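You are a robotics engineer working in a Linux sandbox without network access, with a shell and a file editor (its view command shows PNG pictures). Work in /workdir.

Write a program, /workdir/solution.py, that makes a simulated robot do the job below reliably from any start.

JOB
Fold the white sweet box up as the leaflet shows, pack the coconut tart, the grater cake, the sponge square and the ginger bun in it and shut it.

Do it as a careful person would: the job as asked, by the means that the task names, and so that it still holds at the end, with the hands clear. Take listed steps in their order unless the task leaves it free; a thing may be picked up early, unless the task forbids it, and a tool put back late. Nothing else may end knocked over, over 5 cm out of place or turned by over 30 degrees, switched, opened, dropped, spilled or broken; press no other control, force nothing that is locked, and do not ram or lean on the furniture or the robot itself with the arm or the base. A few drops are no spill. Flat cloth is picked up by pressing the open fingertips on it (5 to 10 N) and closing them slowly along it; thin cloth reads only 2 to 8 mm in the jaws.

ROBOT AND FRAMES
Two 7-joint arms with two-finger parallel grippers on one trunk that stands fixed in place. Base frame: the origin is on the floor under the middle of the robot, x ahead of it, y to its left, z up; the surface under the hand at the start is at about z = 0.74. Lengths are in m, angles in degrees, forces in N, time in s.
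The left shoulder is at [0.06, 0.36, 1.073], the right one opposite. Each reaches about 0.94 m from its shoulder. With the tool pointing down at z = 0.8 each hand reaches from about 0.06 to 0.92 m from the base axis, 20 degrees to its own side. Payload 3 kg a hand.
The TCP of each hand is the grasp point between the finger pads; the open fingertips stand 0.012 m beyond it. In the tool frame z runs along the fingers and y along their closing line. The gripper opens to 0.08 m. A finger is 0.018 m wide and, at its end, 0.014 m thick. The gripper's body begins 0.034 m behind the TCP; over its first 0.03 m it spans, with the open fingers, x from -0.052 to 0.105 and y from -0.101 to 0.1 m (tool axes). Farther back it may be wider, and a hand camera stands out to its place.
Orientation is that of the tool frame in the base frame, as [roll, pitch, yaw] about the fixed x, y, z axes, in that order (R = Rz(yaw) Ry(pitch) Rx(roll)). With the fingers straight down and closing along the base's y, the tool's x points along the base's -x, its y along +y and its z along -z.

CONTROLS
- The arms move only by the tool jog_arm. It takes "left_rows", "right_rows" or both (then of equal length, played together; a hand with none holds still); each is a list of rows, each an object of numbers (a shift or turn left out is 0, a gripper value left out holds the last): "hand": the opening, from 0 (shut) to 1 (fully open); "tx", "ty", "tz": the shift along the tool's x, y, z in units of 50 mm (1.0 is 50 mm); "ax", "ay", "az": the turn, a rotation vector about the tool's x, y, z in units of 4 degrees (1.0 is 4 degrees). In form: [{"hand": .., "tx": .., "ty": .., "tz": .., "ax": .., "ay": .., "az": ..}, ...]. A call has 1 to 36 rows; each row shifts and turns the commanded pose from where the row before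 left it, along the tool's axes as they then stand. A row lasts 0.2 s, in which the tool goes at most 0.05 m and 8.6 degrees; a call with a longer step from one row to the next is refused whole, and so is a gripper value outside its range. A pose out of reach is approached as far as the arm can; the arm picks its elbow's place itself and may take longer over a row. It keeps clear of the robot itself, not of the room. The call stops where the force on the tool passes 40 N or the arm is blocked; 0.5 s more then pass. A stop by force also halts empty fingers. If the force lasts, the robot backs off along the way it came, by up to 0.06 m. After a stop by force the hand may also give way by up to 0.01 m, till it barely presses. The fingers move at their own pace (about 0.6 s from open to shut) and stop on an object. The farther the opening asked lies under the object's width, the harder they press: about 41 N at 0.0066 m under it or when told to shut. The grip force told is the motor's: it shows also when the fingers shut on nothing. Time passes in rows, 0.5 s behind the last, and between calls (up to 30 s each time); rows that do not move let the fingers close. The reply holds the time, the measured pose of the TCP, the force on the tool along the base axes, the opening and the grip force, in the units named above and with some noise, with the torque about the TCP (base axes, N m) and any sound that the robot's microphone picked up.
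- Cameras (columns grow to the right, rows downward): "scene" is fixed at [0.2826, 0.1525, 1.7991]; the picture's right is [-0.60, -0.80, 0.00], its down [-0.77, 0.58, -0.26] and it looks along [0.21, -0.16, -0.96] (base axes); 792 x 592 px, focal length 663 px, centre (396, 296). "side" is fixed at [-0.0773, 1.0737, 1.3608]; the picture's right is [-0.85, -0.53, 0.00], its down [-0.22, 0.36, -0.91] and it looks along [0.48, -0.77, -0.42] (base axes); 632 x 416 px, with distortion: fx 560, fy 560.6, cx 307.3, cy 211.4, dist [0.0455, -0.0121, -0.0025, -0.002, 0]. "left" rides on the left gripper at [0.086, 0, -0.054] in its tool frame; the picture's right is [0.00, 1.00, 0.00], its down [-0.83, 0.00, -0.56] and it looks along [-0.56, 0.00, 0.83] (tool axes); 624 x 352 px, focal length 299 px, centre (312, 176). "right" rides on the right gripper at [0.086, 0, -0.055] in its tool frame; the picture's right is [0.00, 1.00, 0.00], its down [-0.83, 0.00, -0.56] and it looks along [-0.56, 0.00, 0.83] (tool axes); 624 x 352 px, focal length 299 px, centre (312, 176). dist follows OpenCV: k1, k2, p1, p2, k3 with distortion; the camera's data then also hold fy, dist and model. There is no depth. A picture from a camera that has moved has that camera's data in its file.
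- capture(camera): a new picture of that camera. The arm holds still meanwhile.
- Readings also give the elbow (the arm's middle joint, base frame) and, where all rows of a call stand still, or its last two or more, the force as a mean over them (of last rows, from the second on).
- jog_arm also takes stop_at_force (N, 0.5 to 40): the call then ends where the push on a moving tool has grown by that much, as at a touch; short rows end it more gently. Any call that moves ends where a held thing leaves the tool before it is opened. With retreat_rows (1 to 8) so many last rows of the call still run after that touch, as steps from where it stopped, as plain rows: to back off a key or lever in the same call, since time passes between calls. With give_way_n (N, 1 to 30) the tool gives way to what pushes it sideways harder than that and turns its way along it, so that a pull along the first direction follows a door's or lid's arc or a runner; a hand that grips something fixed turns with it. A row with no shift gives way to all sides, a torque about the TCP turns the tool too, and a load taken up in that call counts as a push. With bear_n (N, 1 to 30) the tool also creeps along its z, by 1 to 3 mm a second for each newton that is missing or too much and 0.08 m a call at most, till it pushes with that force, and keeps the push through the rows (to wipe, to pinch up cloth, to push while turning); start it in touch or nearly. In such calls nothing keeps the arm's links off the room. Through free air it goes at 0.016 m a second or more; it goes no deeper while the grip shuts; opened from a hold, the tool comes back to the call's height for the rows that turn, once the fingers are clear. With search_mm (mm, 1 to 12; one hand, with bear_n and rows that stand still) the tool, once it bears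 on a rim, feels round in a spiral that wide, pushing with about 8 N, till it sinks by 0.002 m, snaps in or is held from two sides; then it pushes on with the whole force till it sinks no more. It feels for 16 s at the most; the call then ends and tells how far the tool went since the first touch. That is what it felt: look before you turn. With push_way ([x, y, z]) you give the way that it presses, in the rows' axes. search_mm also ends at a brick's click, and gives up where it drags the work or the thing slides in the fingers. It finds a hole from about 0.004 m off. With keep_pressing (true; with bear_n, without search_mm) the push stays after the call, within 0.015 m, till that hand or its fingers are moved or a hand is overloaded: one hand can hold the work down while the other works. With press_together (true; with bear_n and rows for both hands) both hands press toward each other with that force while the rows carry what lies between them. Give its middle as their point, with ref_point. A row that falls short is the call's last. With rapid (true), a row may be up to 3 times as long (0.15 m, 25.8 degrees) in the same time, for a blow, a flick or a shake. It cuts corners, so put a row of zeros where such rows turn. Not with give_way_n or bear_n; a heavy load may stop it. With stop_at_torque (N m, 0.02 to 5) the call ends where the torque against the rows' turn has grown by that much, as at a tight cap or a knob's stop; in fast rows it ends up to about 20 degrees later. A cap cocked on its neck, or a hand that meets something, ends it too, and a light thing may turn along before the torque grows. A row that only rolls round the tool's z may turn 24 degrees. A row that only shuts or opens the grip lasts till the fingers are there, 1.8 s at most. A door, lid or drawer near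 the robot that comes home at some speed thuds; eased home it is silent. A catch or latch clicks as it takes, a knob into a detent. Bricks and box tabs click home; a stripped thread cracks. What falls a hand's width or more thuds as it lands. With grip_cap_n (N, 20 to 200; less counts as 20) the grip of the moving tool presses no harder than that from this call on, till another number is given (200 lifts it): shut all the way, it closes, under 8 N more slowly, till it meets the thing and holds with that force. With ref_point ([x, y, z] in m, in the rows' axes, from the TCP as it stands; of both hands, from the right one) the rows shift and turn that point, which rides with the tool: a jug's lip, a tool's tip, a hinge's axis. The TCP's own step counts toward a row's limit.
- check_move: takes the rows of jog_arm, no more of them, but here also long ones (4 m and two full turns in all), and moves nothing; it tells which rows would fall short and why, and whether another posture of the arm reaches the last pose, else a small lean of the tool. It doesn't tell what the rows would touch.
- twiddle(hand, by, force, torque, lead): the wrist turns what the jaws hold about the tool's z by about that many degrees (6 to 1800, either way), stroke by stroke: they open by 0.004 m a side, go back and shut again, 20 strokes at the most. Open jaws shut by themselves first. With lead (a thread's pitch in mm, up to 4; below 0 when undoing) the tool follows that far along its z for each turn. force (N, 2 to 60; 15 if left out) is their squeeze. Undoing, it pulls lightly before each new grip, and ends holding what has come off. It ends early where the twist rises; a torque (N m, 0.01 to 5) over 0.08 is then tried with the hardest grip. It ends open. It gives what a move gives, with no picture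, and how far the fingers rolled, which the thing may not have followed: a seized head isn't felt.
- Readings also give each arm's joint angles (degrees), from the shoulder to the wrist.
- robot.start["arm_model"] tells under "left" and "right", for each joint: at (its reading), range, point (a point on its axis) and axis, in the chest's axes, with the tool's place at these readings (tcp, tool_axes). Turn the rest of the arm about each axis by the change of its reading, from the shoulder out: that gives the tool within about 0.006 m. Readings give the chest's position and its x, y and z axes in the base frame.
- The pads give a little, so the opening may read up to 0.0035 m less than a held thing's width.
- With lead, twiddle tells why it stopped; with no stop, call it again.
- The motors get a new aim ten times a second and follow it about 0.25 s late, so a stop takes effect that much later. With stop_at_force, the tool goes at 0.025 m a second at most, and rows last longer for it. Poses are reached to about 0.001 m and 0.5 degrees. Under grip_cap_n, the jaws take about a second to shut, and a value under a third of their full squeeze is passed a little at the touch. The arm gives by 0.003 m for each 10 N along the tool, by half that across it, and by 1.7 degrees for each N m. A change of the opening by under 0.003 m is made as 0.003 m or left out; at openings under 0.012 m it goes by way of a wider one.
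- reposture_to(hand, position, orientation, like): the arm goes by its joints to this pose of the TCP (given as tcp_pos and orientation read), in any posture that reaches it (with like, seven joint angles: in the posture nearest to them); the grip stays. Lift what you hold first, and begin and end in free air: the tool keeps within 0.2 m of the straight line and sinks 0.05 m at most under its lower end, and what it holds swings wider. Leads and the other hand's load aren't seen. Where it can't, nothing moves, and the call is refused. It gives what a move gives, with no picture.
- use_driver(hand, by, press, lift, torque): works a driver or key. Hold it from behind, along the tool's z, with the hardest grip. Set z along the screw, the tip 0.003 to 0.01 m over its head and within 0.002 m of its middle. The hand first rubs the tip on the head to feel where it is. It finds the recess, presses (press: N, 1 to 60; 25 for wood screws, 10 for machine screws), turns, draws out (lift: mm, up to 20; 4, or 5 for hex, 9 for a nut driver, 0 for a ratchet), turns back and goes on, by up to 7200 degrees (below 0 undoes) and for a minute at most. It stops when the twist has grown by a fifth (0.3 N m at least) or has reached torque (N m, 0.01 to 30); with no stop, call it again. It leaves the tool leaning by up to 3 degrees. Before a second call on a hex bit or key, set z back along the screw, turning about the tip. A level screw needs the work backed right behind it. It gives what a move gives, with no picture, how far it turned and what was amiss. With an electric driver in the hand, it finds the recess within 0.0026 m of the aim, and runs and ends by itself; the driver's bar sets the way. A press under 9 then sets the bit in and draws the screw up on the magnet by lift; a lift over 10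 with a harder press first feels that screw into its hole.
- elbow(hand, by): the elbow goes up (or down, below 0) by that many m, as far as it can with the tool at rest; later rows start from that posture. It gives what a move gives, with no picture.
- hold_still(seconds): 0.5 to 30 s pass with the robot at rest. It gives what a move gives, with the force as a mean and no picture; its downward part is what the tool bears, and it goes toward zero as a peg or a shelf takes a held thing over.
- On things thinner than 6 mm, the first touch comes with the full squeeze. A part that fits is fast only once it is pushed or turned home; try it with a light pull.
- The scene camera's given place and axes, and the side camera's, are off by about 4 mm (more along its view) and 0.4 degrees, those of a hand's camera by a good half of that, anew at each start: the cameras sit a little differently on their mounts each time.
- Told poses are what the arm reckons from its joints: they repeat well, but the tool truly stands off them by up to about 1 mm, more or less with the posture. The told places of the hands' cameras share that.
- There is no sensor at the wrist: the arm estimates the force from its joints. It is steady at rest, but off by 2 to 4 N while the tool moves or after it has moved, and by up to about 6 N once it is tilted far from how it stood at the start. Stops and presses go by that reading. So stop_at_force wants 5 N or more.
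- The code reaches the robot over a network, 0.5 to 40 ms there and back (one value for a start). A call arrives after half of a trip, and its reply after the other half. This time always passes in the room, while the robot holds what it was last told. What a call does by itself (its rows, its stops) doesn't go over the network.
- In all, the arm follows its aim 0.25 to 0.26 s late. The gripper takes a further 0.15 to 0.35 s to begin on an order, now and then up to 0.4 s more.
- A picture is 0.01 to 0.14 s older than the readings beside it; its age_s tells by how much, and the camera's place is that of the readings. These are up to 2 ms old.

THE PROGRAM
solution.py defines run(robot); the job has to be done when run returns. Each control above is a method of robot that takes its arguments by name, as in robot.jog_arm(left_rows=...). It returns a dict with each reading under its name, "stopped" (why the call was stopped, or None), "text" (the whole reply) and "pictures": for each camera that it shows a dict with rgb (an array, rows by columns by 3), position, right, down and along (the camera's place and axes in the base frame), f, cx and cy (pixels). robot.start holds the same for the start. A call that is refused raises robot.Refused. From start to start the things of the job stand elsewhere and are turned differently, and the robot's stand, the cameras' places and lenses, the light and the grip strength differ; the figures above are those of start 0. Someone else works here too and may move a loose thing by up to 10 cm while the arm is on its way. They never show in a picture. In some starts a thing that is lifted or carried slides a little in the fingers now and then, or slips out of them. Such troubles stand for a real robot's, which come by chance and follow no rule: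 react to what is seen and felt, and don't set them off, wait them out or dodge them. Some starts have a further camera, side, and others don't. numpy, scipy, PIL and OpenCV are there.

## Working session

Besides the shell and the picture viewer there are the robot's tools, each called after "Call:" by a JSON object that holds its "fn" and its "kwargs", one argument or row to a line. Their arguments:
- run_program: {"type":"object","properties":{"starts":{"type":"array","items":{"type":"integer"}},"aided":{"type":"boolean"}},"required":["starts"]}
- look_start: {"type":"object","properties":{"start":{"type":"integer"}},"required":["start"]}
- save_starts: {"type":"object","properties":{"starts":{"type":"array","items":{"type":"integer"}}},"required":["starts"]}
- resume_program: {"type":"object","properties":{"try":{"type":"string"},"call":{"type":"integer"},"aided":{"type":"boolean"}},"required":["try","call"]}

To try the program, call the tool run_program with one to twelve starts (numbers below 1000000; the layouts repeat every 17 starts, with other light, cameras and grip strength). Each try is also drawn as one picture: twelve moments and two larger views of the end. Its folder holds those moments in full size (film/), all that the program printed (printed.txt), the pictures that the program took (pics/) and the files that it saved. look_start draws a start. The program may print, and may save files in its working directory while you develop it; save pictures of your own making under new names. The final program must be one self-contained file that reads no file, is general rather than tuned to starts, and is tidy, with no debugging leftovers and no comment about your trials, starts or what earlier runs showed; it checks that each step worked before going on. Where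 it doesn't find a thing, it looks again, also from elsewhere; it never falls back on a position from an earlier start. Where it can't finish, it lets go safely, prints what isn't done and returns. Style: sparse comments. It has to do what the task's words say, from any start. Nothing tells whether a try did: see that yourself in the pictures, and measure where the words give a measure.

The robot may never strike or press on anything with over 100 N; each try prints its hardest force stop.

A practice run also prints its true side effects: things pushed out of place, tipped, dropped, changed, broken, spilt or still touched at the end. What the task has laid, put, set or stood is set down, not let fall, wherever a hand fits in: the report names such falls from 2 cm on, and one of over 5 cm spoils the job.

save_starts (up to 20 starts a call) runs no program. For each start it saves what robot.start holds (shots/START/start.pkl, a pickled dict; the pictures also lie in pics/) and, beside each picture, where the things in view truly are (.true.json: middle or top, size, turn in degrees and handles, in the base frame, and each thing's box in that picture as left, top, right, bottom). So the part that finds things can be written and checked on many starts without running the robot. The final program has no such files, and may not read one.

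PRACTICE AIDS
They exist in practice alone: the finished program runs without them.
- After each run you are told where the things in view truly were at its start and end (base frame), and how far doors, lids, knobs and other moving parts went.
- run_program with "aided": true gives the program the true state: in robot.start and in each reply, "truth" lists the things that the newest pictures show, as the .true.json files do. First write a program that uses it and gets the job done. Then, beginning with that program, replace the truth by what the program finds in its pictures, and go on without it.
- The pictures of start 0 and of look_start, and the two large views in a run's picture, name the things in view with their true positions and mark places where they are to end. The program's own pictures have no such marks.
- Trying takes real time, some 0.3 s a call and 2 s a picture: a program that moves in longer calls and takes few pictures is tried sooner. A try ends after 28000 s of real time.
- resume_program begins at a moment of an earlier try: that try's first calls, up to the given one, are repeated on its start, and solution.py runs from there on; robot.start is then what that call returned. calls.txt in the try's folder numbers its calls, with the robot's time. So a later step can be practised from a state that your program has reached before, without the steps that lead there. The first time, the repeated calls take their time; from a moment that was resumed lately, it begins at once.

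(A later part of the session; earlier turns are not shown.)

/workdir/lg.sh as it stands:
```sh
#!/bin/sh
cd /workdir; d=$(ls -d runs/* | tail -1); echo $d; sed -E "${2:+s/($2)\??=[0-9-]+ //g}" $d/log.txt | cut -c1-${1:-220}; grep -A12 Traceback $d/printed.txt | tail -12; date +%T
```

Call:
{"fn": "resume_program", "kwargs": {
  "try": "160_start106",
  "call": 286,
  "aided": true
}}

```text
start 106: the program ran to its end; ended at 530 s after 98 calls; force stops 0; side effects: none; picture: runs/161_start106/film.png
truly, at the start (base frame, m): white sweet box middle [0.65, 0.253, 0.741], turned 14.0 degrees; coconut tart middle [0.616, -0.118, 0.762], turned 177.0 degrees; white sweet box inside top [0.65, 0.254, 0.743], turned 14.0 degrees; grater cake middle [0.612, -0.2, 0.762], turned -179.0 degrees; sponge square middle [0.607, -0.282, 0.762], turned 172.0 degrees; ginger bun middle [0.602, -0.364, 0.762], turned 177.0 degrees; white sweet box left front ear middle [0.574, 0.118, 0.741], turned to -0.0 degrees (shut 90.0, open 0.0); white sweet box left side middle [0.547, 0.228, 0.741], turned to 0.0 degrees (shut 90.0, open 0.0); white sweet box front wall middle [0.677, 0.145, 0.741], turned to -0.0 degrees (shut 90.0, open 0.0); white sweet box wall top middle [0.683, 0.117, 0.741], turned to -0.0 degrees (shut 90.0, open 0.0); white sweet box inner wall middle [0.69, 0.091, 0.741], turned to 0.0 degrees (shut 90.0, open 0.0); white sweet box left back ear middle [0.521, 0.335, 0.741], turned to 0.0 degrees (shut 90.0, open 0.0); cooling board middle [0.609, -0.241, 0.746], turned 177.0 degrees; white sweet box back wall middle [0.624, 0.361, 0.741], turned to -0.0 degrees (shut 90.0, open 0.0); white sweet box right front ear middle [0.78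, 0.168, 0.741], turned to -0.0 degrees (shut 90.0, open 0.0); white sweet box right side middle [0.754, 0.278, 0.741], turned to 0.0 degrees (shut 90.0, open 0.0)
truly, at the end (base frame, m): white sweet box middle [0.561, 0.202, 0.741], turned 4.0 degrees; coconut tart middle [0.616, -0.118, 0.762], turned 177.0 degrees; white sweet box inside top [0.561, 0.204, 0.743], turned 4.0 degrees; grater cake middle [0.612, -0.2, 0.762], turned -179.0 degrees; sponge square middle [0.607, -0.282, 0.762], turned 172.0 degrees; ginger bun middle [0.602, -0.364, 0.762], turned 177.0 degrees; white sweet box wall top middle [0.567, 0.119, 0.791], turned to 85.0 degrees (shut 90.0, open 0.0); white sweet box back wall middle [0.553, 0.313, 0.741], turned to -0.0 degrees (shut 90.0, open 0.0); white sweet box inner wall middle [0.567, 0.123, 0.767], turned to 94.2 degrees (shut 90.0, open 0.0); white sweet box front wall middle [0.568, 0.116, 0.766], turned to 89.4 degrees (shut 90.0, open 0.0); white sweet box left back ear middle [0.501, 0.282, 0.766], turned to 87.4 degrees (shut 90.0, open 0.0); white sweet box right back ear middle [0.609, 0.291, 0.766], turned to 87.2 degrees (shut 90.0, open 0.0); white sweet box right front ear middle [0.62, 0.123, 0.766], turned to 89.6 degrees (shut 90.0, open 0.0); white sweet box left front ear middle [0.515, 0.115, 0.766], turned to 89.6 degrees (shut 90.0, open 0.0); white sweet box lid middle [0.545, 0.419, 0.741], turned to -0.0 degrees (shut 90.0, open 0.0); white sweet box right side middle [0.643, 0.209, 0.766], turned to 89.4 degrees (shut 90.0, open 0.0)
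truly, parts that move: white sweet box left front ear turns from 90 (shut) to 0 (open) degrees: -0 at the start, -32.6 to 113.2 on the way, 89.6 at the end; white sweet box left side turns from 90 (shut) to 0 (open) degrees: 0 at the start, 0 to 149.6 on the way, 90 at the end; white sweet box front wall turns from 90 (shut) to 0 (open) degrees: -0 at the start, -0.1 to 90.2 on the way, 89.4 at the end; white sweet box wall top turns from 90 (shut) to 0 (open) degrees: -0 at the start, -0.1 to 101.7 on the way, 85 at the end; white sweet box inner wall turns from 90 (shut) to 0 (open) degrees: 0 at the start, -4 to 107.5 on the way, 94.2 at the end; white sweet box left back ear turns from 90 (shut) to 0 (open) degrees: 0 at the start, -33.1 to 154.7 on the way, 87.4 at the end; white sweet box back wall turns from 90 (shut) to 0 (open) degrees: -0 at the start, -1.1 to 3.7 on the way, -0 at the end; white sweet box right front ear turns from 90 (shut) to 0 (open) degrees: -0 at the start, -27.8 to 113.6 on the way, 89.6 at the end
```

```bash
cd /workdir; ./lg.sh 170 'LS|RS|LB|RB|LW|RW|LID|FL|BW'
```

```text
runs/161_start106
286 == fold_front t=407
286 == raise_front t=407
286 plan r 0 room 13
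289 look rl d0 sh0.83 [561. 200.   4.] err[ 0.3 -0.2  0.2]  0.4s
292 table r[   1. -156.   14.] e[ 0.6 -0.7  2.5] w74.5/1 LF=60 RF=60 RW=1.2 box[-0.2  0.2  2. ] -0 t0
298 prelude r[   0. -155.   16.] e[ 0.2 -0.5  0.3] w74.0/0 LF=60 FW=0.6 RF=60 RW=1.2 box[-0.2  1.2  2. ] -0 t0
313 stroke r[   1. -129.   62.] e[ 1.5 -2.9  1.1] w75.2/3 LF=60 FW=6 WT=34 IW=15 RF=60 RW=1.1 box[-0.1  2.2  1. ] -0 t0
317 look rl d2 sh0.88 [561. 201.   4.] err[ 0.3 -0.7  0.1] WT=15(15)~2.3 0.6s
321 shut r[   1. -179.   24.] e[ 0.5 -1.6  3.4] w15.2/21 LF=60 WT=16 IW=5 RF=60 RW=1.1 box[0.8 0.6 1. ] -0 t0
323 flip r[   0. -153.   56.] e[ 0.4 -1.6  0.6] w2.3/21 LF=60 FW=2.3 WT=58 IW=13 RF=60 RW=1.1 box[0.8 0.6 1. ] -0 t0
325 led r[   1. -117.   54.] e[ 0.6 -0.6  2.5] w2.5/21 LF=60 WT=102 IW=8 RF=60 RW=1.1 box[0.8 0.6 1. ] -0 t0
327 led r[   0. -156.   53.] e[ 0.4 -0.6  1.5] w2.3/21 LF=60 WT=66 IW=2.3 RF=60 RW=1.1 box[0.8 0.6 1. ] -0 t0
332 led r[  1. -87.  88.] e[ 0.7 -2.4 -0. ] w2.8/21 BW=0.6 LF=82 FW=70 WT=45 IW=-4 RF=82 RW=1.1 box[0.8 0.6 3. ] -0 t1
334 led r[   0. -123.   76.] e[ 0.2 -0.6  0.3] w2.8/21 LF=67 FW=41 WT=49 IW=-0.4 RF=67 RW=1.1 box[0.8 0.6 2. ] -0 t0
340 look slr d0 sh0.96 [562. 201.   4.] err[-0.4 -0.5  0.1] FW=38(36)~2.0 WT=43(49)~4.6 IW=5(-0) 1.1s
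340 plan r 0 room 53
343 look rl d0 sh0.91 [562. 201.   4.] err[-0.4 -0.5  0.1] WT=43(49) IW=5(-0) 0.3s
346 roll r[   0. -172.   82.] e[ 0.3  0.1 -0. ] w51.8/0 LF=63 FW=36 WT=50 IW=-0.4 RF=63 RW=1.1 LW?=1.1 box[0.4 0.5 1. ] -0 t0
347 roll r[   0. -143.   90.] e[ 0.4 -0.2  0.4] w51.7/0 BW=0.9 LF=70 FW=46 WT=68 IW=2.0 RF=70 RW=1.1 LW?=1.1 box[0.4 0.5 3. ] -0 t1
348 roll r[  -0. -117.   85.] e[-0.2 -0.5  0.7] w51.5/0 LF=81 FW=63 WT=74 IW=3.4 RF=81 RW=1.1 LW?=1.1 box[0.4 0.5 1. ] -0 t0
349 roll r[ -0. -99.  76.] e[-0.   0.6  2.7] w51.6/0 LF=101 FW=76 WT=78 IW=6 RF=102 RW=1.1 LW?=1.1 box[0.4 0.5 1. ] -0 t0
350 roll r[  1. -83.  63.] e[ 0.6 -0.4  1.4] w45.4/0 LF=113 FW=88 WT=78 IW=5 RF=114 RW?=1.1 LW?=1.1 box[0.4 0.5 1. ] -0 t0
351 roll r[  0. -79.  62.] e[ 0.4 -0.   2.5] w38.5/1 LF=112 FW=88 WT=80 IW=6 RF=112 RW?=1.1 LW?=1.1 box[0.4 0.5 1. ] -0 t0
352 roll r[  1. -77.  59.] e[0.7 0.5 3.7] w31.8/2 LF=105 FW=88 WT=85 IW=6 RF=105 RW?=1.1 LW?=1.1 box[0.4 0.5 1. ] -0 t0
353 roll r[  1. -77.  51.] e[1.3 0.3 3.3] w30.9/1 LF=90 FW=89 WT=98 IW=13 RF=90 RW?=1.1 LW?=1.1 box[0.4 0.5 1. ] -0 t0
354 roll r[  1. -74.  44.] e[0.7 0.6 3.9] w30.7/0 LF=90 FW=90 WT=98 IW=30 RF=90 RW?=1.1 LW?=1.1 box[0.4 0.5 1. ] -0 t0
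355 hooked r[  1. -74.  32.] e[0.8 0.3 3.3] w29.2/3 LF=90 FW=90 WT=98 IW=48 RF=90 RW?=1.1 LW?=1.1 box[0.4 0.5 1. ] -0 t0
360 pinched r[  0. -83.  29.] e[0.5 0.2 1. ] w20.7/21 LF=90 FW=89 WT=90 IW=70 RF=90 RW?=1.1 LW?=1.1 box[-0.  -5.5  2. ] -0 t0
364 pinched r[  1. -84.  25.] e[ 0.7 -0.   1.8] w19.7/17 LF=90 FW=90 WT=82 IW=83 RF=90 RW?=1.1 LW?=1.1 box[-0.  -5.5  1. ] -0 t0
368 pinched r[  0. -84.  23.] e[ 0.3 -0.4  0.6] w11.0/18 LF=90 FW=90 WT=70 IW=108 RF=90 RW?=1.1 LW?=1.1 box[-0.7 -1.4  1. ] -0 t0
372 pinched r[ -0. -84.  23.] e[-0.1 -0.4  0.5] w9.2/21 LF=90 FW=90 WT=80 IW=101 RF=90 RW?=1.1 LW?=1.1 box[-0.6 -0.4  2. ] -0 t0
375 jog_arm TEXT ['heard: click, click'] STOP None
376 light r[  0. -83.  24.] e[ 0.3  0.2 -0.2] w9.4/12 LF=90 FW=90 WT=81 IW=100 RF=90 RW?=1.1 LW?=1.1 box[-0.6  0.6  2. ] -0 t0
379 palm r[  1. -83.  24.] e[1.1 0.8 8.5] w9.4/12 LF=90 FW=90 WT=81 IW=100 RF=90 RW?=1.1 LW?=1.1 box[-0.6  0.6  2. ] -0 t0
381 top r[  1. -82.  18.] e[0.7 1.8 6.2] w14.4/0 LF=90 FW=90 WT=85 IW=94 RF=90 RW?=1.1 LW?=1.1 box[-0.6  0.6  1. ] -0 t0
384 == halt t=530
END t=530 pics 9
21:23:35
```

```bash
cd /workdir; for k in 103 60 75; do echo "### $k"; grep -A9 "TROUBLE" runs/160_start$k/log.txt | grep -E "TROUBLE|look|LOOK|==|halt" | sed -E 's/ (LS|RS|LB|RB|LW|RW|LID|FL|BW)\??=[-0-9.]+//g' | cut -c1-190 | head -14; done; echo; grep -B14 -A6 TROUBLE runs/160_start106/log.txt | head -30 | cut -c1-180
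```

```text
### 103
492 TROUBLE the tabs do not click
492 halt l[ -0. 134.  82.] e[-0.2 -0.3  0.6] w70.4/0 r[ -1. -55.  29.] e[-0.6 -0.2  0.9] w75.6/0 RF=60 FW=7 WT=50 LF=60 box[  0.4 -24.1   2. ] -0 t0
507 look slr d24 sh0.99 [465. 249.   4.] err[-0.6 -0.3 -0. ] FW=10(7)~1.6 WT=15(50)~10.4 IW=36(0)~9.9 RF=44(60)~3.6 LF=12(60)~1.6 1.2s
507 == fold_front t=734
510 look ls d1 sh0.97 [465. 249.   4.] err[-0.8  0.4 -0.1] LF=12(60) 0.4s
616 TROUBLE the tabs do not click
616 halt l[  1. 136.  81.] e[ 0.6 -0.6  0.3] w70.4/0 r[  0. -55.  29.] e[ 0.2 -0.1  1.3] w76.3/0 RF=60 FW=7 WT=49 LF=60 box[  1.  -26.7   2. ] 0 t0
631 look slr d27 sh0.99 [468. 222.   4.] err[-0.5 -0.6  0. ] FW=11(7)~1.6 WT=13(49)~10.6 IW=36(0)~10.0 RF=40(60)~3.8 LF=12(60)~1.6 1.3s
631 == fold_front t=885
636 look ls d1 sh0.98 [467. 223.   4.] err[-0.6  0.1 -0. ] LF=12(60) 0.5s
743 TROUBLE the tabs do not click
743 halt l[  0. 136.  81.] e[-0.1 -0.1 -0.2] w70.4/0 r[ -0. -55.  28.] e[ 0.  -0.  -0.2] w76.0/0 RF=59 FW=7 WT=48 LF=60 box[  0.6 -30.3   2. ] 0 t0
758 look slr d30 sh0.97 [469. 193.   4.] err[-0.9 -0.1  0.1] FW=11(7)~1.9 WT=11(48)~10.9 IW=37(0)~10.2 RF=16(59)~2.8 LF=13(60)~1.6 1.3s
758 == fold_front t=1046
### 60
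441 TROUBLE the tabs do not click
441 halt l[ -1. 133.  81.] e[ 0.3 -0.1 -0.2] w69.5/0 r[ -0. -55.  28.] e[-0.1 -0.1  0.1] w76.2/0 FW=10 LF=60 WT=47 RF=60 box[  0.7 -35.5   2. ] -1 t0
455 look slr d36 sh0.99 [609. 118.   7.] err[-0.4 -0.9  0.1] FW=12(10)~1.6 WT=14(47)~10.1 IW=34(-0)~9.7 RF=60(60)~2.1 LF=55(60)~14.8 1.3s
455 == fold_front t=586
460 look ls d1 sh0.98 [609. 118.   7.] err[-0.4 -1.4  0.1] LF=55(60) 0.4s
566 TROUBLE the tabs do not click
566 halt l[  0. 136.  81.] e[-0.  -0.3 -0.3] w69.5/0 r[ -0. -55.  27.] e[-0.4 -0.1 -1.3] w75.5/0 FW=9 LF=60 WT=50 RF=60 box[  0.6 -30.1   2. ] -0 t0
578 look slr d30 sh0.99 [613.  88.   7.] err[-0.  -0.2 -0.2] FW=12(9)~1.7 WT=14(50)~10.2 IW=36(0)~9.7 RF=60(60)~2.2 LF=50(60)~14.9 1.3s
578 == fold_front t=738
581 look ls d1 sh0.96 [613.  87.   7.] err[-0.2 -1.1 -0.1]  0.4s
### 75
342 TROUBLE stopped in row 3 (right hand): the force on the tool passed its limit at 40 N (the readings are from after the stop); the commanded pose is now the measured one
342 halt l[  2. 131.  17.] e[2.9 3.8 6.5] w70.2/0 r[  1. -82.  61.] e[0. 0. 0.] w29.3/1 RF=81 FW=22 WT=111 IW=11 LF=81 box[2.7 6.3 2. ] 1 t0
356 look slr d7 sh0.99 [564. 208.   4.] err[ 0.2  0.8 -0.1] FW=19(19)~0.9 WT=64(66)~3.6 IW=7(7)~3.7 RF=67(67)~2.7(84) LF=60(68)~14.1 1.4s
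356 == fold_front t=479
359 look ls d1 sh0.98 [564. 207.   4.] err[0.1 0.1 0. ]  0.4s
381 TROUBLE the strip catches on the ears
381 halt l[  2. 132.  17.] e[1.7 2.7 6.3] w70.2/0 r[ -0. -86.  60.] e[-0.4 -0.8  0.5] w29.0/1 RF=80 FW=22 WT=111 IW=11 LF=80 box[3.8 3.4 2. ] 1 t0
396 look slr d6 sh0.99 [568. 212.   5.] err[-0.5  0.6 -0.1] FW=18(19)~0.8 WT=66(68)~3.5 IW=7(7)~3.6 RF=65(67)~2.7(85) LF=61(68)~14.0 1.3s
396 == fold_front t=539
399 look ls d0 sh0.97 [568. 211.   5.] err[-0.1  0.4 -0. ] LF=62(68) 0.4s
413 TROUBLE stopped in row 1 (right hand): the force on the tool passed its limit at 40 N (the readings are from after the stop); the commanded pose is now the measured one
413 halt l[  1. 131.  17.] e[1.2 1.7 6.7] w70.2/0 r[  1. -81.  62.] e[0. 0. 0.] w35.4/0 RF=81 FW=18 WT=113 IW=11 LF=81 box[0.3 5.3 2. ] -0 t0
427 look slr d6 sh0.99 [568. 218.   5.] err[-0.1  0.8  0.1] FW=20(19)~0.9 WT=62(68)~3.7 IW=12(7)~3.9 RF=66(66)~2.7(84) LF=62(67)~13.9 1.3s
427 == fold_front t=587

81 look rs d1 sh0.97 [646. 250.  15.] err[-0.4  0.7 -0.3]  0.5s
84 hold r[-107.  -48.   17.] e[0.9 0.6 7.1] w0.0/16 RS=67 box[ 1.4 -0.1  2. ] 0 t0
84 plan l 0 room 60
87 look lr d1 sh0.95 [647. 250.  15.] err[-0.3 -0.2 -0. ]  0.3s
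91 seize l[98. 22. 51.] e[-0.2  0.   0.5] w2.4/21 RS=71 box[0.3 0.2 2. ] -0 t0
94 tilt l[ 28.  21. 175.] e[ 0.3 -1.   0.9] w2.9/21 r[-109.  -47.   20.] e[-0.1  1.  10. ] w0.0/15 LF=1.3 LS=38 BW=3.7 RS=53 RB=2.3 box[-24.4   0.6  66. ] -0 t45
106 look slr d2 sh0.98 [645. 250.  15.] err[ 0.8 -0.7 -0.2] LS=18(18)~0.7 0.9s
106 make_room near flip 0.3s
106 plan l (180, 110) room 49
111 look ls d0 sh0.98 [645. 251.  15.] err[ 0.9 -0.4 -0.2]  0.5s
115 shut l[-121.    0.   23.] e[-0.7  0.   2.6] w14.5/21 LF=1.2 LS=21 FW=0.9 RS=67 LW=1.4 RB=0.9 box[0.2 0.4 1. ] 0 t0
117 flip l[-98.  -0.  51.] e[-0.  -0.1  0.6] w7.2/21 LF=1.2 LS=39 FW=0.6 BW=1.1 RS=67 LW=1.4 RB=0.9 box[16.7  0.2  8. ] 0 t5
119 bent l[-64.  -0.  52.] e[0.9 0.1 0.7] w6.3/21 LF=1.2 LS=85 FW=0.4 RS=66 LW?=1.4 RB=0.9 box[19.6 -0.6  1. ] 0 t0
125 look ls d5 sh0.98 [650. 253.  15.] err[ 0.6 -0.4 -0. ] LS=48(48)~1.1 0.8s
125 TROUBLE the near side rests at 48 degrees
125 halt l[-116.    0.  120.] e[-0.  -0.1  0.1] w22.4/0 r[-386. -847.  336.] e[ 1.3  0.5 -0.4] w0.0/16 LF=1.2 LS=48 FW=0.4 RS=66 LW=1.4 RB=0.9 box[-0.5  0.5  2. ] -0 t0
132 plan l (-40, 0) room 60
135 plan r (50, 0) room 55
140 look slr d1 sh0.99 [650. 252.  15.] err[ 0.7 -1.   0. ] RS=67(66)~0.8 LS=48(48)~0.6 0.8s
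140 == fold_side -1 t=199
140 plan l (180, 110) room 49
--
383 light r[  0. -84.  23.] e[ 0.2 -0.1 -0.6] w8.7/0 LF=60 LS?=84 WT=56 IW=1.2 LB=88 RF=60 RS=84 LW?=1.1 RW?=1.1 RB=88 box[-0.9 -0.7  2. ] -0 t0
387 palm r[  0. -83.  15.] e[0.  0.  2.1] w8.8/0 LF=60 LS?=84 WT=56 IW=1.2 LB=88 RF=60 RS=84 LW?=1.1 RW?=1.1 RB=88 box[-0.9 -0.7  2. ] -0 t0
391 light r[  0. -83.  24.] e[0.1 0.2 0.1] w5.5/0 LF=60 LS?=84 WT=56 IW=1.2 LB=88 RF=60 RS=84 LW?=1.1 RW?=1.1 RB=88 box[-0.9 -1.7  2. ] -0 t0
395 palm r[  0. -83.  15.] e[0.4 0.1 1.8] w5.6/0 LF=60 LS?=84 WT=56 IW=1.2 LB=88 RF=60 RS=84 LW?=1.1 RW?=1.1 RB=88 box[-0.9 -1.7  2. ] -0 t0
399 light r[  1. -83.  25.] e[0.5 0.2 0.5] w7.3/0 LF=60 LS?=84 WT=56 IW=1.2 LB=88 RF=60 RS=84 LW?=1.1 RW?=1.1 RB=88 box[-0.9 -1.7  1. ] -0 t0
403 palm r[  0. -84.  15.] e[ 0.4 -0.1  2. ] w7.4/0 LF=60 LS?=84 WT=56 IW=1.2 LB=88 RF=60 RS=84 LW?=1.1 RW?=1.1 RB=88 box[-0.9 -1.7  1. ] -0 t0
407 light r[  0. -84.  24.] e[ 0.  -0.2  0.2] w4.6/0 LF=60 LS?=84 WT=56 IW=1.2 LB=88 RF=60 RS=84 LW?=1.1 RW?=1.1 RB=88 box[-0.9 -1.7  2. ] -0 t0
411 palm r[  0. -84.  15.] e[ 0.4 -0.2  1.9] w4.6/0 LF=60 LS?=84 WT=56 IW=1.2 LB=88 RF=60 RS=84 LW?=1.1 RW?=1.1 RB=88 box[-0.9 -1.7  1. ] -0 t0
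```

```bash
cd /workdir; cat src/c_sight.py
```

```text
# ---------------------------------------------------------------- seeing

# log(red / green) and log(green / blue), less those of the table as the same camera sees it
HUES = {'table': (0, 0), 'card': (-0.59, -0.08), 'wood': (-0.36, 0.24), 'brown': (-0.16, 0.33),
        'pink': (0.11, -0.37), 'yellow': (-0.34, 0.73), 'dull brown': (-0.21, 0.17)}
LENS = V(86, 0, -54)
SLOPE = 26.8
HALO = 0.95


def grid(*axes):
    return np.stack(np.meshgrid(*axes, indexing='ij'), -1).reshape(-1, len(axes)).astype(float)


def prism(outline, low, high):
    return np.array([(*p, z) for p in outline for z in (low, high)], float)


def disc(r):
    return [(r * cosd(a), r * sind(a)) for a in range(0, 360, 15)]


def oblong(a, b):
    return grid((-a / 2, a / 2), (-b / 2, b / 2))


# name: (the part of it that has its colours, these, openings to try on it, its place in the box)
BROWN = ('brown', 'dull brown')
SWEETS = {'coconut tart': (prism(disc(20.5), 19, 19), BROWN, (55, 48.6, 45.5), (34, 36)),
          'grater cake': (prism(oblong(43, 43), 17, 20), ['pink'], (50, 43.8, 40), (-34, 36)),
          'sponge square': (prism(oblong(45.5, 45.5), 0, 19), ['yellow'], (51, 44.9, 41.8), (34, -32)),
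          'ginger bun': (np.vstack([prism(disc(25.5), 0, 12), prism(disc(21), 20, 20)]), BROWN,
                         (55, 48.6, 45.5), (-34, -32))}


class View:
    """A picture whose pixels are sorted by hue.

    fix holds the camera's shift and turn and its arm's joint offsets, casts the table's hue in its pictures so far."""

    def __init__(self, camera, picture, fix, screws, casts):
        self.camera, self.fix, self.screws = camera, fix, screws
        self.eye = 1000 * V(*picture['position'])
        self.axes = np.array([picture[k] for k in ('right', 'down', 'along')], float).T
        self.f, self.centre = picture['f'], V(picture['cx'], picture['cy']) - 0.5
        rgb = cv2.GaussianBlur(np.float32(picture['rgb']), (0, 0), 0.8) + 3
        hue = np.log(rgb[..., :2] / rgb[..., 1:])
        red = (hue[..., 0] > 0.48) & (np.abs(hue[..., 1] - 0.12) < 0.15)
        if red.mean() > 0.02:
            casts.append(np.median(hue[red], 0))
        cast = np.median(casts, 0)
        self.kind = np.argmin([((hue - np.float32(cast + h)) ** 2).sum(-1) for h in HUES.values()], 0)
        self.tint = np.float32(rgb[..., 0] - rgb[..., 1] * np.exp(cast[0] + HUES['card'][0]))
        self.clear, self.over = rgb[..., 0] > 30, None

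    def project(self, P, fix=None):
        """Pixels and depths of points."""
        fix = self.fix if fix is None else fix
        twist = fix[..., 6:] @ self.screws
        d = (P - np.cross(twist[..., :3], P) - twist[..., 3:] - self.eye) @ self.axes - fix[..., :3]
        d = d - np.cross(np.radians(fix[..., 3:6]), d)
        depth = np.maximum(d[..., 2], 10)
        return np.clip(self.centre + self.f * d[..., :2] / depth[..., None], -9e3, 9e3), depth

    def cover(self, solids):
        """The pixels that some convex solids cover."""
        mask = np.zeros(self.kind.shape, np.uint8)
        for P in solids:
            pixels, depth = self.project(P)
            if depth.min() <= 10:
                chords = P + (P[:, None] - P) * np.linspace(0, 1, 12)[:, None, None, None]
                pixels, depth = self.project(chords.reshape(-1, 3))
            if depth.max() > 10:
                cv2.fillConvexPoly(mask, cv2.convexHull(np.int32(16 * pixels[depth > 10])), 1, shift=4)
        return mask > 0

    def hide(self, centres, radii):
        """Blank out what some balls cover."""
        rows, columns = self.kind.shape
        pixels = grid(np.arange(1.5, rows, 4), np.arange(1.5, columns, 4))[:, ::-1]
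        rays = np.c_[pixels - self.centre, np.full(len(pixels), self.f)] @ self.axes.T
        rays /= np.linalg.norm(rays, axis=1, keepdims=True)
        d = centres - self.eye
        hit = (rays @ d.T > np.sqrt(np.maximum((d * d).sum(1) - radii ** 2, 0))).any(1)
        self.clear &= cv2.resize(np.uint8(hit).reshape(len(np.arange(1.5, rows, 4)), -1), (columns, rows)) == 0

    def votes(self, *kinds):
        """1 where one of these kinds shows, -1 where another does, 0 where nothing can be seen."""
        return np.float32(np.where(np.isin(self.kind, [list(HUES).index(k) for k in kinds]), 1, -1) * self.clear)

    def areas(self, scale):
        """Each pixel's area: above 0 for card over the table, below 0 for bare table away from the card's cut edges."""
        card, table = self.votes('card') > 0, cv2.erode(np.uint8(self.votes('table') > 0), np.ones((5, 5)))
        bare = table * (cv2.distanceTransform(np.uint8(~card), cv2.DIST_L2, 3) > 3 * scale)
        return (np.float32(self.over & card) - bare) / scale ** 2

    @staticmethod
    def read(image, pixels, smooth=False):
        flat = np.float32(pixels).reshape(-1, pixels.shape[-2], 2)
        values = cv2.remap(np.float32(image), flat, None, cv2.INTER_LINEAR if smooth else cv2.INTER_NEAREST)
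        return values.reshape(pixels.shape[:-1])

    def outline(self, points, solids):
        """The rim points on the silhouette: their pixels, outward normals, pixels to the mm and noise in mm.

        Where the card's brown cut face shows, the edge is seen in the middle of that."""
        pixels, depth = self.project(points)
        p, ahead, mate, middle = pixels.transpose(1, 0, 2)
        scale = self.f / depth[:, 0]
        run = np.linalg.norm(ahead - p, axis=1)
        normal = (ahead - p)[:, ::-1] * (1, -1) / (run[:, None] + 1e-9)
        normal *= np.sign(((p - middle) * normal).sum(1))[:, None]
        probe = p[:, None] + normal[:, None] * V(-3, 2, 3.5, 5)[:, None]
        thick = ((p - mate) * normal).sum(1)
        keep = ((thick >= 0) & (run > 0.5 * scale) & (depth[:, 0] > 40)
                & self.read(self.clear, probe).all(1) & ~self.read(self.cover(solids), probe[:, 1:]).any(1))
        out = np.cross(points[:, 1] - points[:, 0], points[:, 2] - points[:, 0])
        cut = thick * (((points[:, 0] - points[:, 3]) * out).sum(1) * ((self.eye - points[:, 0]) * out).sum(1) > 0)
        p = p - normal * np.minimum(cut / 2, 1.6)[:, None]
        noise = np.hypot(0.7, np.maximum(0.5, 0.35 * cut) / scale)
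        return np.flatnonzero(keep), p[keep], normal[keep], scale[keep], noise[keep]

    def belied(self, p, normal, scale):
        """Where the table shows inside a supposed edge, or card on the table outside it."""
        probe = p[:, None] + normal[:, None] * (np.outer(scale, (-4, 3)) + (-1, 2))[..., None]
        return ((self.read(self.kind, probe) == [list(HUES).index(k) for k in ('table', 'card')])
                * self.read(self.over, probe)).any(1)

    def edges(self, p, normal, reach):
        """How far along each normal the card gives way to a coloured ground; nan where it doesn't."""
        steps = np.arange(-26, 26.1, 0.5)
        line = p[:, None] + normal[:, None] * steps[:, None]
        tint = self.read(self.tint, line, True)
        rise, inner, at_ = tint[:, 6:] - tint[:, :-6], tint[:, :-6], steps[3:-3]
        clear = self.read(self.clear, line)
        good = (np.abs(at_) <= reach[:, None] + 1) & (inner < rise) & (clear[:, 6:] * clear[:, :-6] > 0)
        k = np.argmax(rise * good * (1 - 0.3 * np.abs(at_) / reach[:, None]), 1).clip(4, len(at_) - 5)
        near = k[:, None] + np.arange(-4, 5)
        top = np.take_along_axis(rise, near, 1)
        weight = np.maximum(top - 0.7 * top.max(1, keepdims=True), 0) + 1e-9
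        found = (top[:, 4] > 12) & good[np.arange(len(k)), k]
        return np.where(found, (at_[near] * weight).sum(1) / weight.sum(1) - HALO, np.nan)


def ballot(views, *kinds):
    return [view.votes(*kinds) for view in views]


class Eyes(Arms):
    """Keeps track of the box, of its crease angles and of what stands round it."""

    def __init__(self, robot):
        super().__init__(robot)
        self.angles = dict.fromkeys(CREASES, 0.0)
        self.doubt = dict.fromkeys(CREASES, 0.3)
        self.top, self.sweets, self.laden, self.holder = None, {}, None, None
        self.casts = {camera: [V(0.63, 0.11)] for camera in CAMERAS}
        self.trust = block_diag(*map(self.first_trust, CAMERAS))

    def first_trust(self, camera):
        """The inverse covariance of a camera's fix: an arm's joints may be off, but its tool is not, much."""
        mount = (4 if camera == 'scene' else 2.5) * V(1, 1, 1.5, 0.1, 0.1, 0.1)
        trust = np.diag(np.r_[mount, np.full(7, 0.25)] ** -2)
        if camera in HANDS:
            w, v = np.split(screws(camera, self.joints(camera)), 2, 1)
            shift = (np.cross(w, self.aim[camera][0]) + v) / 0.8
            trust[6:, 6:] += shift @ shift.T
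        return trust

    def view(self, camera):
        view = View(camera, self.call('capture', camera=camera)['pictures'][camera], self.fix[camera],
                    screws(camera, self.joints(camera)) if camera in HANDS else np.zeros((7, 6)), self.casts[camera])
        for hand in HANDS:
            if hand != camera:
                view.hide(balls(hand, self.joints(hand))[:-8], BALL_R[:-8] + 8)
            p, R = self.true(hand, self.measured(hand))
            finger = np.vstack([grid((-11, 11), (-2, 16), [14]), grid((-15, 15), (-2, 32), [-30])])
            parts = [(finger + (0, self.width(hand) / 2, 0)) * (1, s, 1) for s in (1, -1)]
            parts += [prism(disc(34), -2, 24)] * (hand == self.laden)
            view.clear &= ~view.cover([p + P @ R.T for P in parts])
        return view

    def views(self, *cameras):
        return self.blind([self.view(camera) for camera in cameras])

    def blind(self, views):
        """Mark the table in the pictures and blank out the leaflet: it and the floor look like the card."""
        x, low, high = self.top
        for view in views:
            view.over = view.cover([grid((x + 8, 1100), (low + 10, high - 10), [self.table])])
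            if 'leaflet' in self.things:
                centre, axes, half = self.things['leaflet']
                view.clear &= ~view.cover([centre + (grid(*[(-1, 1)] * 3) * (half + (0, 12, 6))) @ axes.T])
        return views

    def solids(self, angles):
        return [self.origin + P @ self.axes.T for P in corners(angles).values()]

    def search(self, views, votes, inside, outside, *ranges):
        """Where, within ranges of x, y and yaw, a pattern of points fits the pictures best, and how well."""
        points = np.vstack([inside, outside])
        weight = np.r_[np.full(len(inside), 0.5 / len(inside)), np.full(len(outside), -0.5 / len(outside))]
        axes = [np.arange(low, high + 1, step) for (low, high), step in zip(ranges, (15, 15, 7))]
        for steps in [(4, 4, 2)] * 6 + [(1, 1, 0.5), None]:
            places = grid(axes[0], axes[1], [self.table])[:, None]
            scores = np.array([sum(view.read(vote, view.project(places + points @ Rz(yaw).T)[0]) @ weight
                                   for view, vote in zip(views, votes)) for yaw in axes[2]])
            i, j = np.nonzero(scores > scores.max() - 1e-6)
            best = np.c_[places[j, 0, :2], axes[2][i]]
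            best = best[np.argmin(np.linalg.norm(best - best.mean(0), axis=1))]
            axes = steps and [b + step * np.arange(-3, 4) for b, step in zip(best, steps)]
        return best, scores.max()

    def search_box(self, views, *ranges):
        parts = corners(self.angles).values()
        inside = np.vstack([P.mean(0) + (P[:len(P) // 2] - P.mean(0)) * k for P in parts for k in (0.35, 0.75)])
        plan = np.zeros((400, 400), np.uint8)
        for P in parts:
            cv2.fillConvexPoly(plan, cv2.convexHull(np.int32(P[:, :2] / 2 + 200)), 1)
        ring = cv2.findContours(cv2.dilate(plan, np.ones((13, 13))), cv2.RETR_EXTERNAL, cv2.CHAIN_APPROX_NONE)[0][0]
        ring = 2.0 * (ring[::10, 0] - 200)
        self.spot = self.search(views, ballot(views, 'card'), inside, np.c_[ring, np.zeros(len(ring))], *ranges)[0]

    def scan(self, views, name):
        """Set a crease to the angle at which the box covers most card and least table."""
        middle = self.origin + self.axes @ corners(self.angles)[name].mean(0)
        votes = [view.areas(view.f / np.linalg.norm(middle - view.eye)) for view in views]
        usual = self.angles[name]
        self.angles[name] = max([usual, *range(0, 113, 7)], key=lambda a: -8 * abs(a - usual) + sum(
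            vote[view.cover(solids)].sum() for solids in [self.solids({**self.angles, name: a})]
            for view, vote in zip(views, votes)))

    def rim(self, states):
        """The rim points in the base frame for each row of x, y, yaw and crease angles."""
        angles = dict(zip(CREASES, states[:, 3:].T))
        T = hinge(np.zeros(3), Rz(states[:, 2]))
        T[:, :2, 3], T[:, 2, 3] = states[:, :2], self.table
        return np.stack([T @ folded(name, angles) for name in PANELS], 1)[..., :3, :]

    def fit(self, views, loose=(), slack=20.0):
        """Fit the box's silhouette to the edges in the pictures; gives the share of it that was found."""
        n = 3 + len(CREASES)
        state = prior = np.r_[self.spot, list(self.angles.values()), np.ravel(list(self.fix.values()))]
        sigma = np.r_[slack, slack, 0.4 * slack, [15 if c in loose else self.doubt[c] for c in CREASES]]
        root = block_diag(np.diag(1 / sigma), cholesky(self.trust))
        for reach in (10, 7, 5, 3, 2, 2):
            states = state + np.vstack([0 * state, 0.01 * np.eye(len(state))])
            self.adjust(state[n:])
            T = self.rim(states[:, :n])
            points = np.einsum('nij,nkj->nki', T[0, RIM_PANEL], RIM)
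            solids = [P @ M[:, :3].T + M[:, 3] for P, M in zip(SLABS.values(), T[0])]
            A, b, hits, faults = [root], [root @ (prior - state)], 0, 0
            for view in views:
                index, p, normal, scale, noise = view.outline(points, solids)
                if not len(index):
                    continue
                miss = view.edges(p, normal, np.clip(reach * scale, 2, 22)) / scale
                hit = np.abs(miss) < 2.5 * noise
                hits, faults = hits + hit.sum(), faults + (view.belied(p, normal, scale) & ~hit).sum()
                k = n + 13 * CAMERAS.index(view.camera)
                moves = view.project(np.einsum('snij,nj->sni', T[:, RIM_PANEL[index]], RIM[index, 0]),
                                     states[:, None, k:k + 13])[0]
                J = ((moves[1:] - moves[0]) * normal).sum(-1).T / 0.01 / scale[:, None]
                weight = np.nan_to_num(1 / (2 * noise) / np.hypot(1, miss / np.maximum(0.4 * reach, noise)))
                A.append(J * weight[:, None])
                b.append(np.nan_to_num(miss) * weight)
            A = np.vstack(A)
            spread = np.linalg.inv(A.T @ A)
            state = state + spread @ A.T @ np.concatenate(b)
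        self.spot, self.angles = state[:3], dict(zip(CREASES, np.maximum(state[3:n], LEAST)))
        self.spread = dict(zip(('x', 'y', 'yaw', *CREASES), np.sqrt(np.diag(spread))))
        self.lesson = state[n:], np.linalg.inv(spread[n:, n:])
        self.adjust(prior[n:])
        return hits / (hits + faults + 5)

    def adjust(self, fixes):
        for camera, fix in zip(CAMERAS, fixes.reshape(3, -1)):
            self.fix[camera][:] = fix

    def learn(self, weight):
        """Take over, with some weight, what the last fit tells of the cameras and the arms."""
        (fixes, trust), old = self.lesson, np.ravel(list(self.fix.values()))
        self.trust += weight * (trust - self.trust)
        self.adjust(old + np.linalg.solve(self.trust, weight * trust @ (fixes - old)))

    def look(self, *cameras, loose=(), views=None):
        """Measure the box, and anew the loose creases; gives how far it is from where it was thought to be."""
        views = views or self.views(*cameras)
        spot, angles = self.spot.copy(), dict(self.angles)
        for attempt in range(3):
            slack = 1.2 if self.holder and not attempt else 20
            if attempt:
                self.spot, self.angles = spot.copy(), dict(angles)
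            if attempt == 2:
                self.search_box(views, *[(x - d, x + d) for x, d in zip(spot, (135, 135, 49))])
            for name in loose if attempt else ():
                self.scan(views, name)
            share = self.fit(views, loose, slack)
            if not attempt and share > 0.7 and loose:
                for name in loose:
                    self.scan(views, name)
                share = self.fit(views, loose, slack)
            if share > 0.7:
                self.doubt = {c: min(8 if c in loose else d, 1 + self.spread[c]) for c, d in self.doubt.items()}
                self.learn(0.3 * (share > 0.85))
                self.note_box()
                return np.linalg.norm((self.spot - spot) * (1, 1, 2))
        self.spot, self.angles = spot, angles
        raise Trouble('the box does not look as it should')

    def expect(self, name, angle, doubt=3.0):
        self.angles[name], self.doubt[name] = angle, doubt
        self.note_box()

    def note_box(self):
        parts = corners(self.angles)
        for name, names in (('lid', LID), ('tray', set(PANELS) - set(LID))):
            P = np.vstack([parts[k] for k in names])
            low, high = P.min(0), P.max(0) + (0, 0, 15)
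            self.things[name] = self.origin + self.axes @ (low + high) / 2, self.axes, (high - low) / 2

    def find_leaflet(self, views):
        up = V(sind(SLOPE), 0, cosd(SLOPE))
        inside = grid([0], np.linspace(-195, 195, 14), [0])[:, None] + np.outer((12, 35, 90, 150), up)
        ends = grid([0], (-226, 226), [0])[:, None] + np.outer(np.linspace(0, 150, 10), up)
        outside = np.vstack([grid([-12], np.linspace(-200, 200, 30), [0]), ends.reshape(-1, 3)])
        (x, y, yaw), score = self.search(views, ballot(views, 'card'), inside.reshape(-1, 3), outside,
                                         (self.top[0] + 250, 1050), (-250, 600), (-35, 35))
        if score > 0.4:
            axes = Rz(yaw) @ Ry(SLOPE)
            self.things['leaflet'] = V(x, y, self.table) + axes @ (20, 0, 150), axes, V(20, 210, 150)
        return score > 0.4

    def find_board(self, views):
        inside = grid((-38, 0, 38), np.linspace(-154, 154, 14), [12])
        outside = np.vstack([grid((-60, 60), np.linspace(-150, 150, 14), [3]),
                             grid((-30, 0, 30), (-195, -175, 175, 195), [3])])
        (x, y, yaw), score = self.search(views, ballot(views, 'wood', 'pink', 'yellow', *BROWN), inside, outside,
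                                         (self.top[0] + 40, 900), (-500, 250), (0, 180))
        if score > 0.4:
            self.things['board'] = V(x, y, self.table + 6), Rz(yaw), V(47.5, 162.5, 6)
        return score > 0.4

    def find_top(self, views):
        """Note the table's near edge and its two ends; much of the top may be covered, and its legs show beside it."""
        def votes(x, y):
            P = grid(x, y, [self.table]).reshape(len(x), len(y), 3)
            return np.array([view.read(view.votes('table'), view.project(P)[0]) for view in views])

        x, y = np.arange(150, 650, 4), np.arange(-800, 1100, 10)
        rows = np.maximum(votes(x, np.arange(-400, 700, 10)), -0.2).sum((0, 2))
        edge = x[np.argmin(np.cumsum(rows))] + 2.0
        bare = y[(votes(edge + np.arange(30, 300, 15), y) > 0).any(0).mean(0) > 0.5]
        if not len(bare):
            raise Trouble('the table was not found')
        self.top = edge, bare.min(), bare.max()

    def in_box(self, point):
        u, v, _ = np.abs(self.axes.T @ (V(*point[:2], self.table) - self.origin))
        return u < 66 and v < 66

    def ground(self, x, y):
        """The height of what a sweet stands on there."""
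        on_board = 'board' in self.things and block_gap(V(x, y, self.table + 6), [self.things['board']]) < 0
        return self.table + (3 if self.in_box((x, y)) else 12 if on_board else 0)

    def find_sweet(self, views, name, around=None):
        """Look for a sweet all over the table, or round a point; notes where it stands and how it is turned."""
        ranges = [(c - 30, c + 30) for c in around[:2]] if around is not None else [(self.top[0], 950), (-600, 600)]
        shape, colours = SWEETS[name][:2]
        inside, outside = prism(disc(13)[::3] + disc(6)[::6], 26, 26)[::2], prism(disc(40)[::2], 26, 26)[::2]
        votes = ballot(views, *colours)

        def masks(spot, size=1.0):
            solid = V(*spot[:2], self.ground(*spot[:2])) + shape * (size, size, 1) @ Rz(spot[2]).T
            return [view.cover([solid]) for view in views]

        def tally(spot, size):
            covered = np.concatenate([vote[mask] for vote, mask in zip(votes, masks(spot, size))])
            return V((covered > 0).sum(), (covered < 0).sum())

        def lead(spot):
            return tally(spot, 1.0) @ (1, -1)

        for _ in range(3):
            spot, score = self.search(views, votes, inside, outside, *ranges, (0, 0))
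            if score < 0.55:
                break
            for step in (4, 2, 1, 0.5):
                spot = max((V(*spot[:2], spot[2] + a) for a in np.arange(-4, 5) * 2.5 * step), key=lead)
                for _ in range(4):
                    spot = max((spot + step * V(*d, 0) for d in ((0, 0), (1, 0), (-1, 0), (0, 1), (0, -1))), key=lead)
            own, wide = tally(spot, 1.0), tally(spot, 1.3)
            fill, spill = own[0] / (own.sum() + 1), (wide - own)[0] / ((wide - own).sum() + 1)
            log('  find', name, spot, round(score, 2), round(fill, 2), round(spill, 2))  #D
            if colours is not BROWN or fill > 0.78 and spill < 0.35:
                point, turn = V(*spot[:2], self.ground(*spot[:2])), spot[2] * (colours is not BROWN)
                self.sweets[name], self.things[name] = (point, turn), (point + (0, 0, 10), Rz(turn), V(23, 23, 10))
                return True
            votes = [np.where(mask, -1, vote) for vote, mask in zip(votes, masks(spot, 1.5))]
        return False
```

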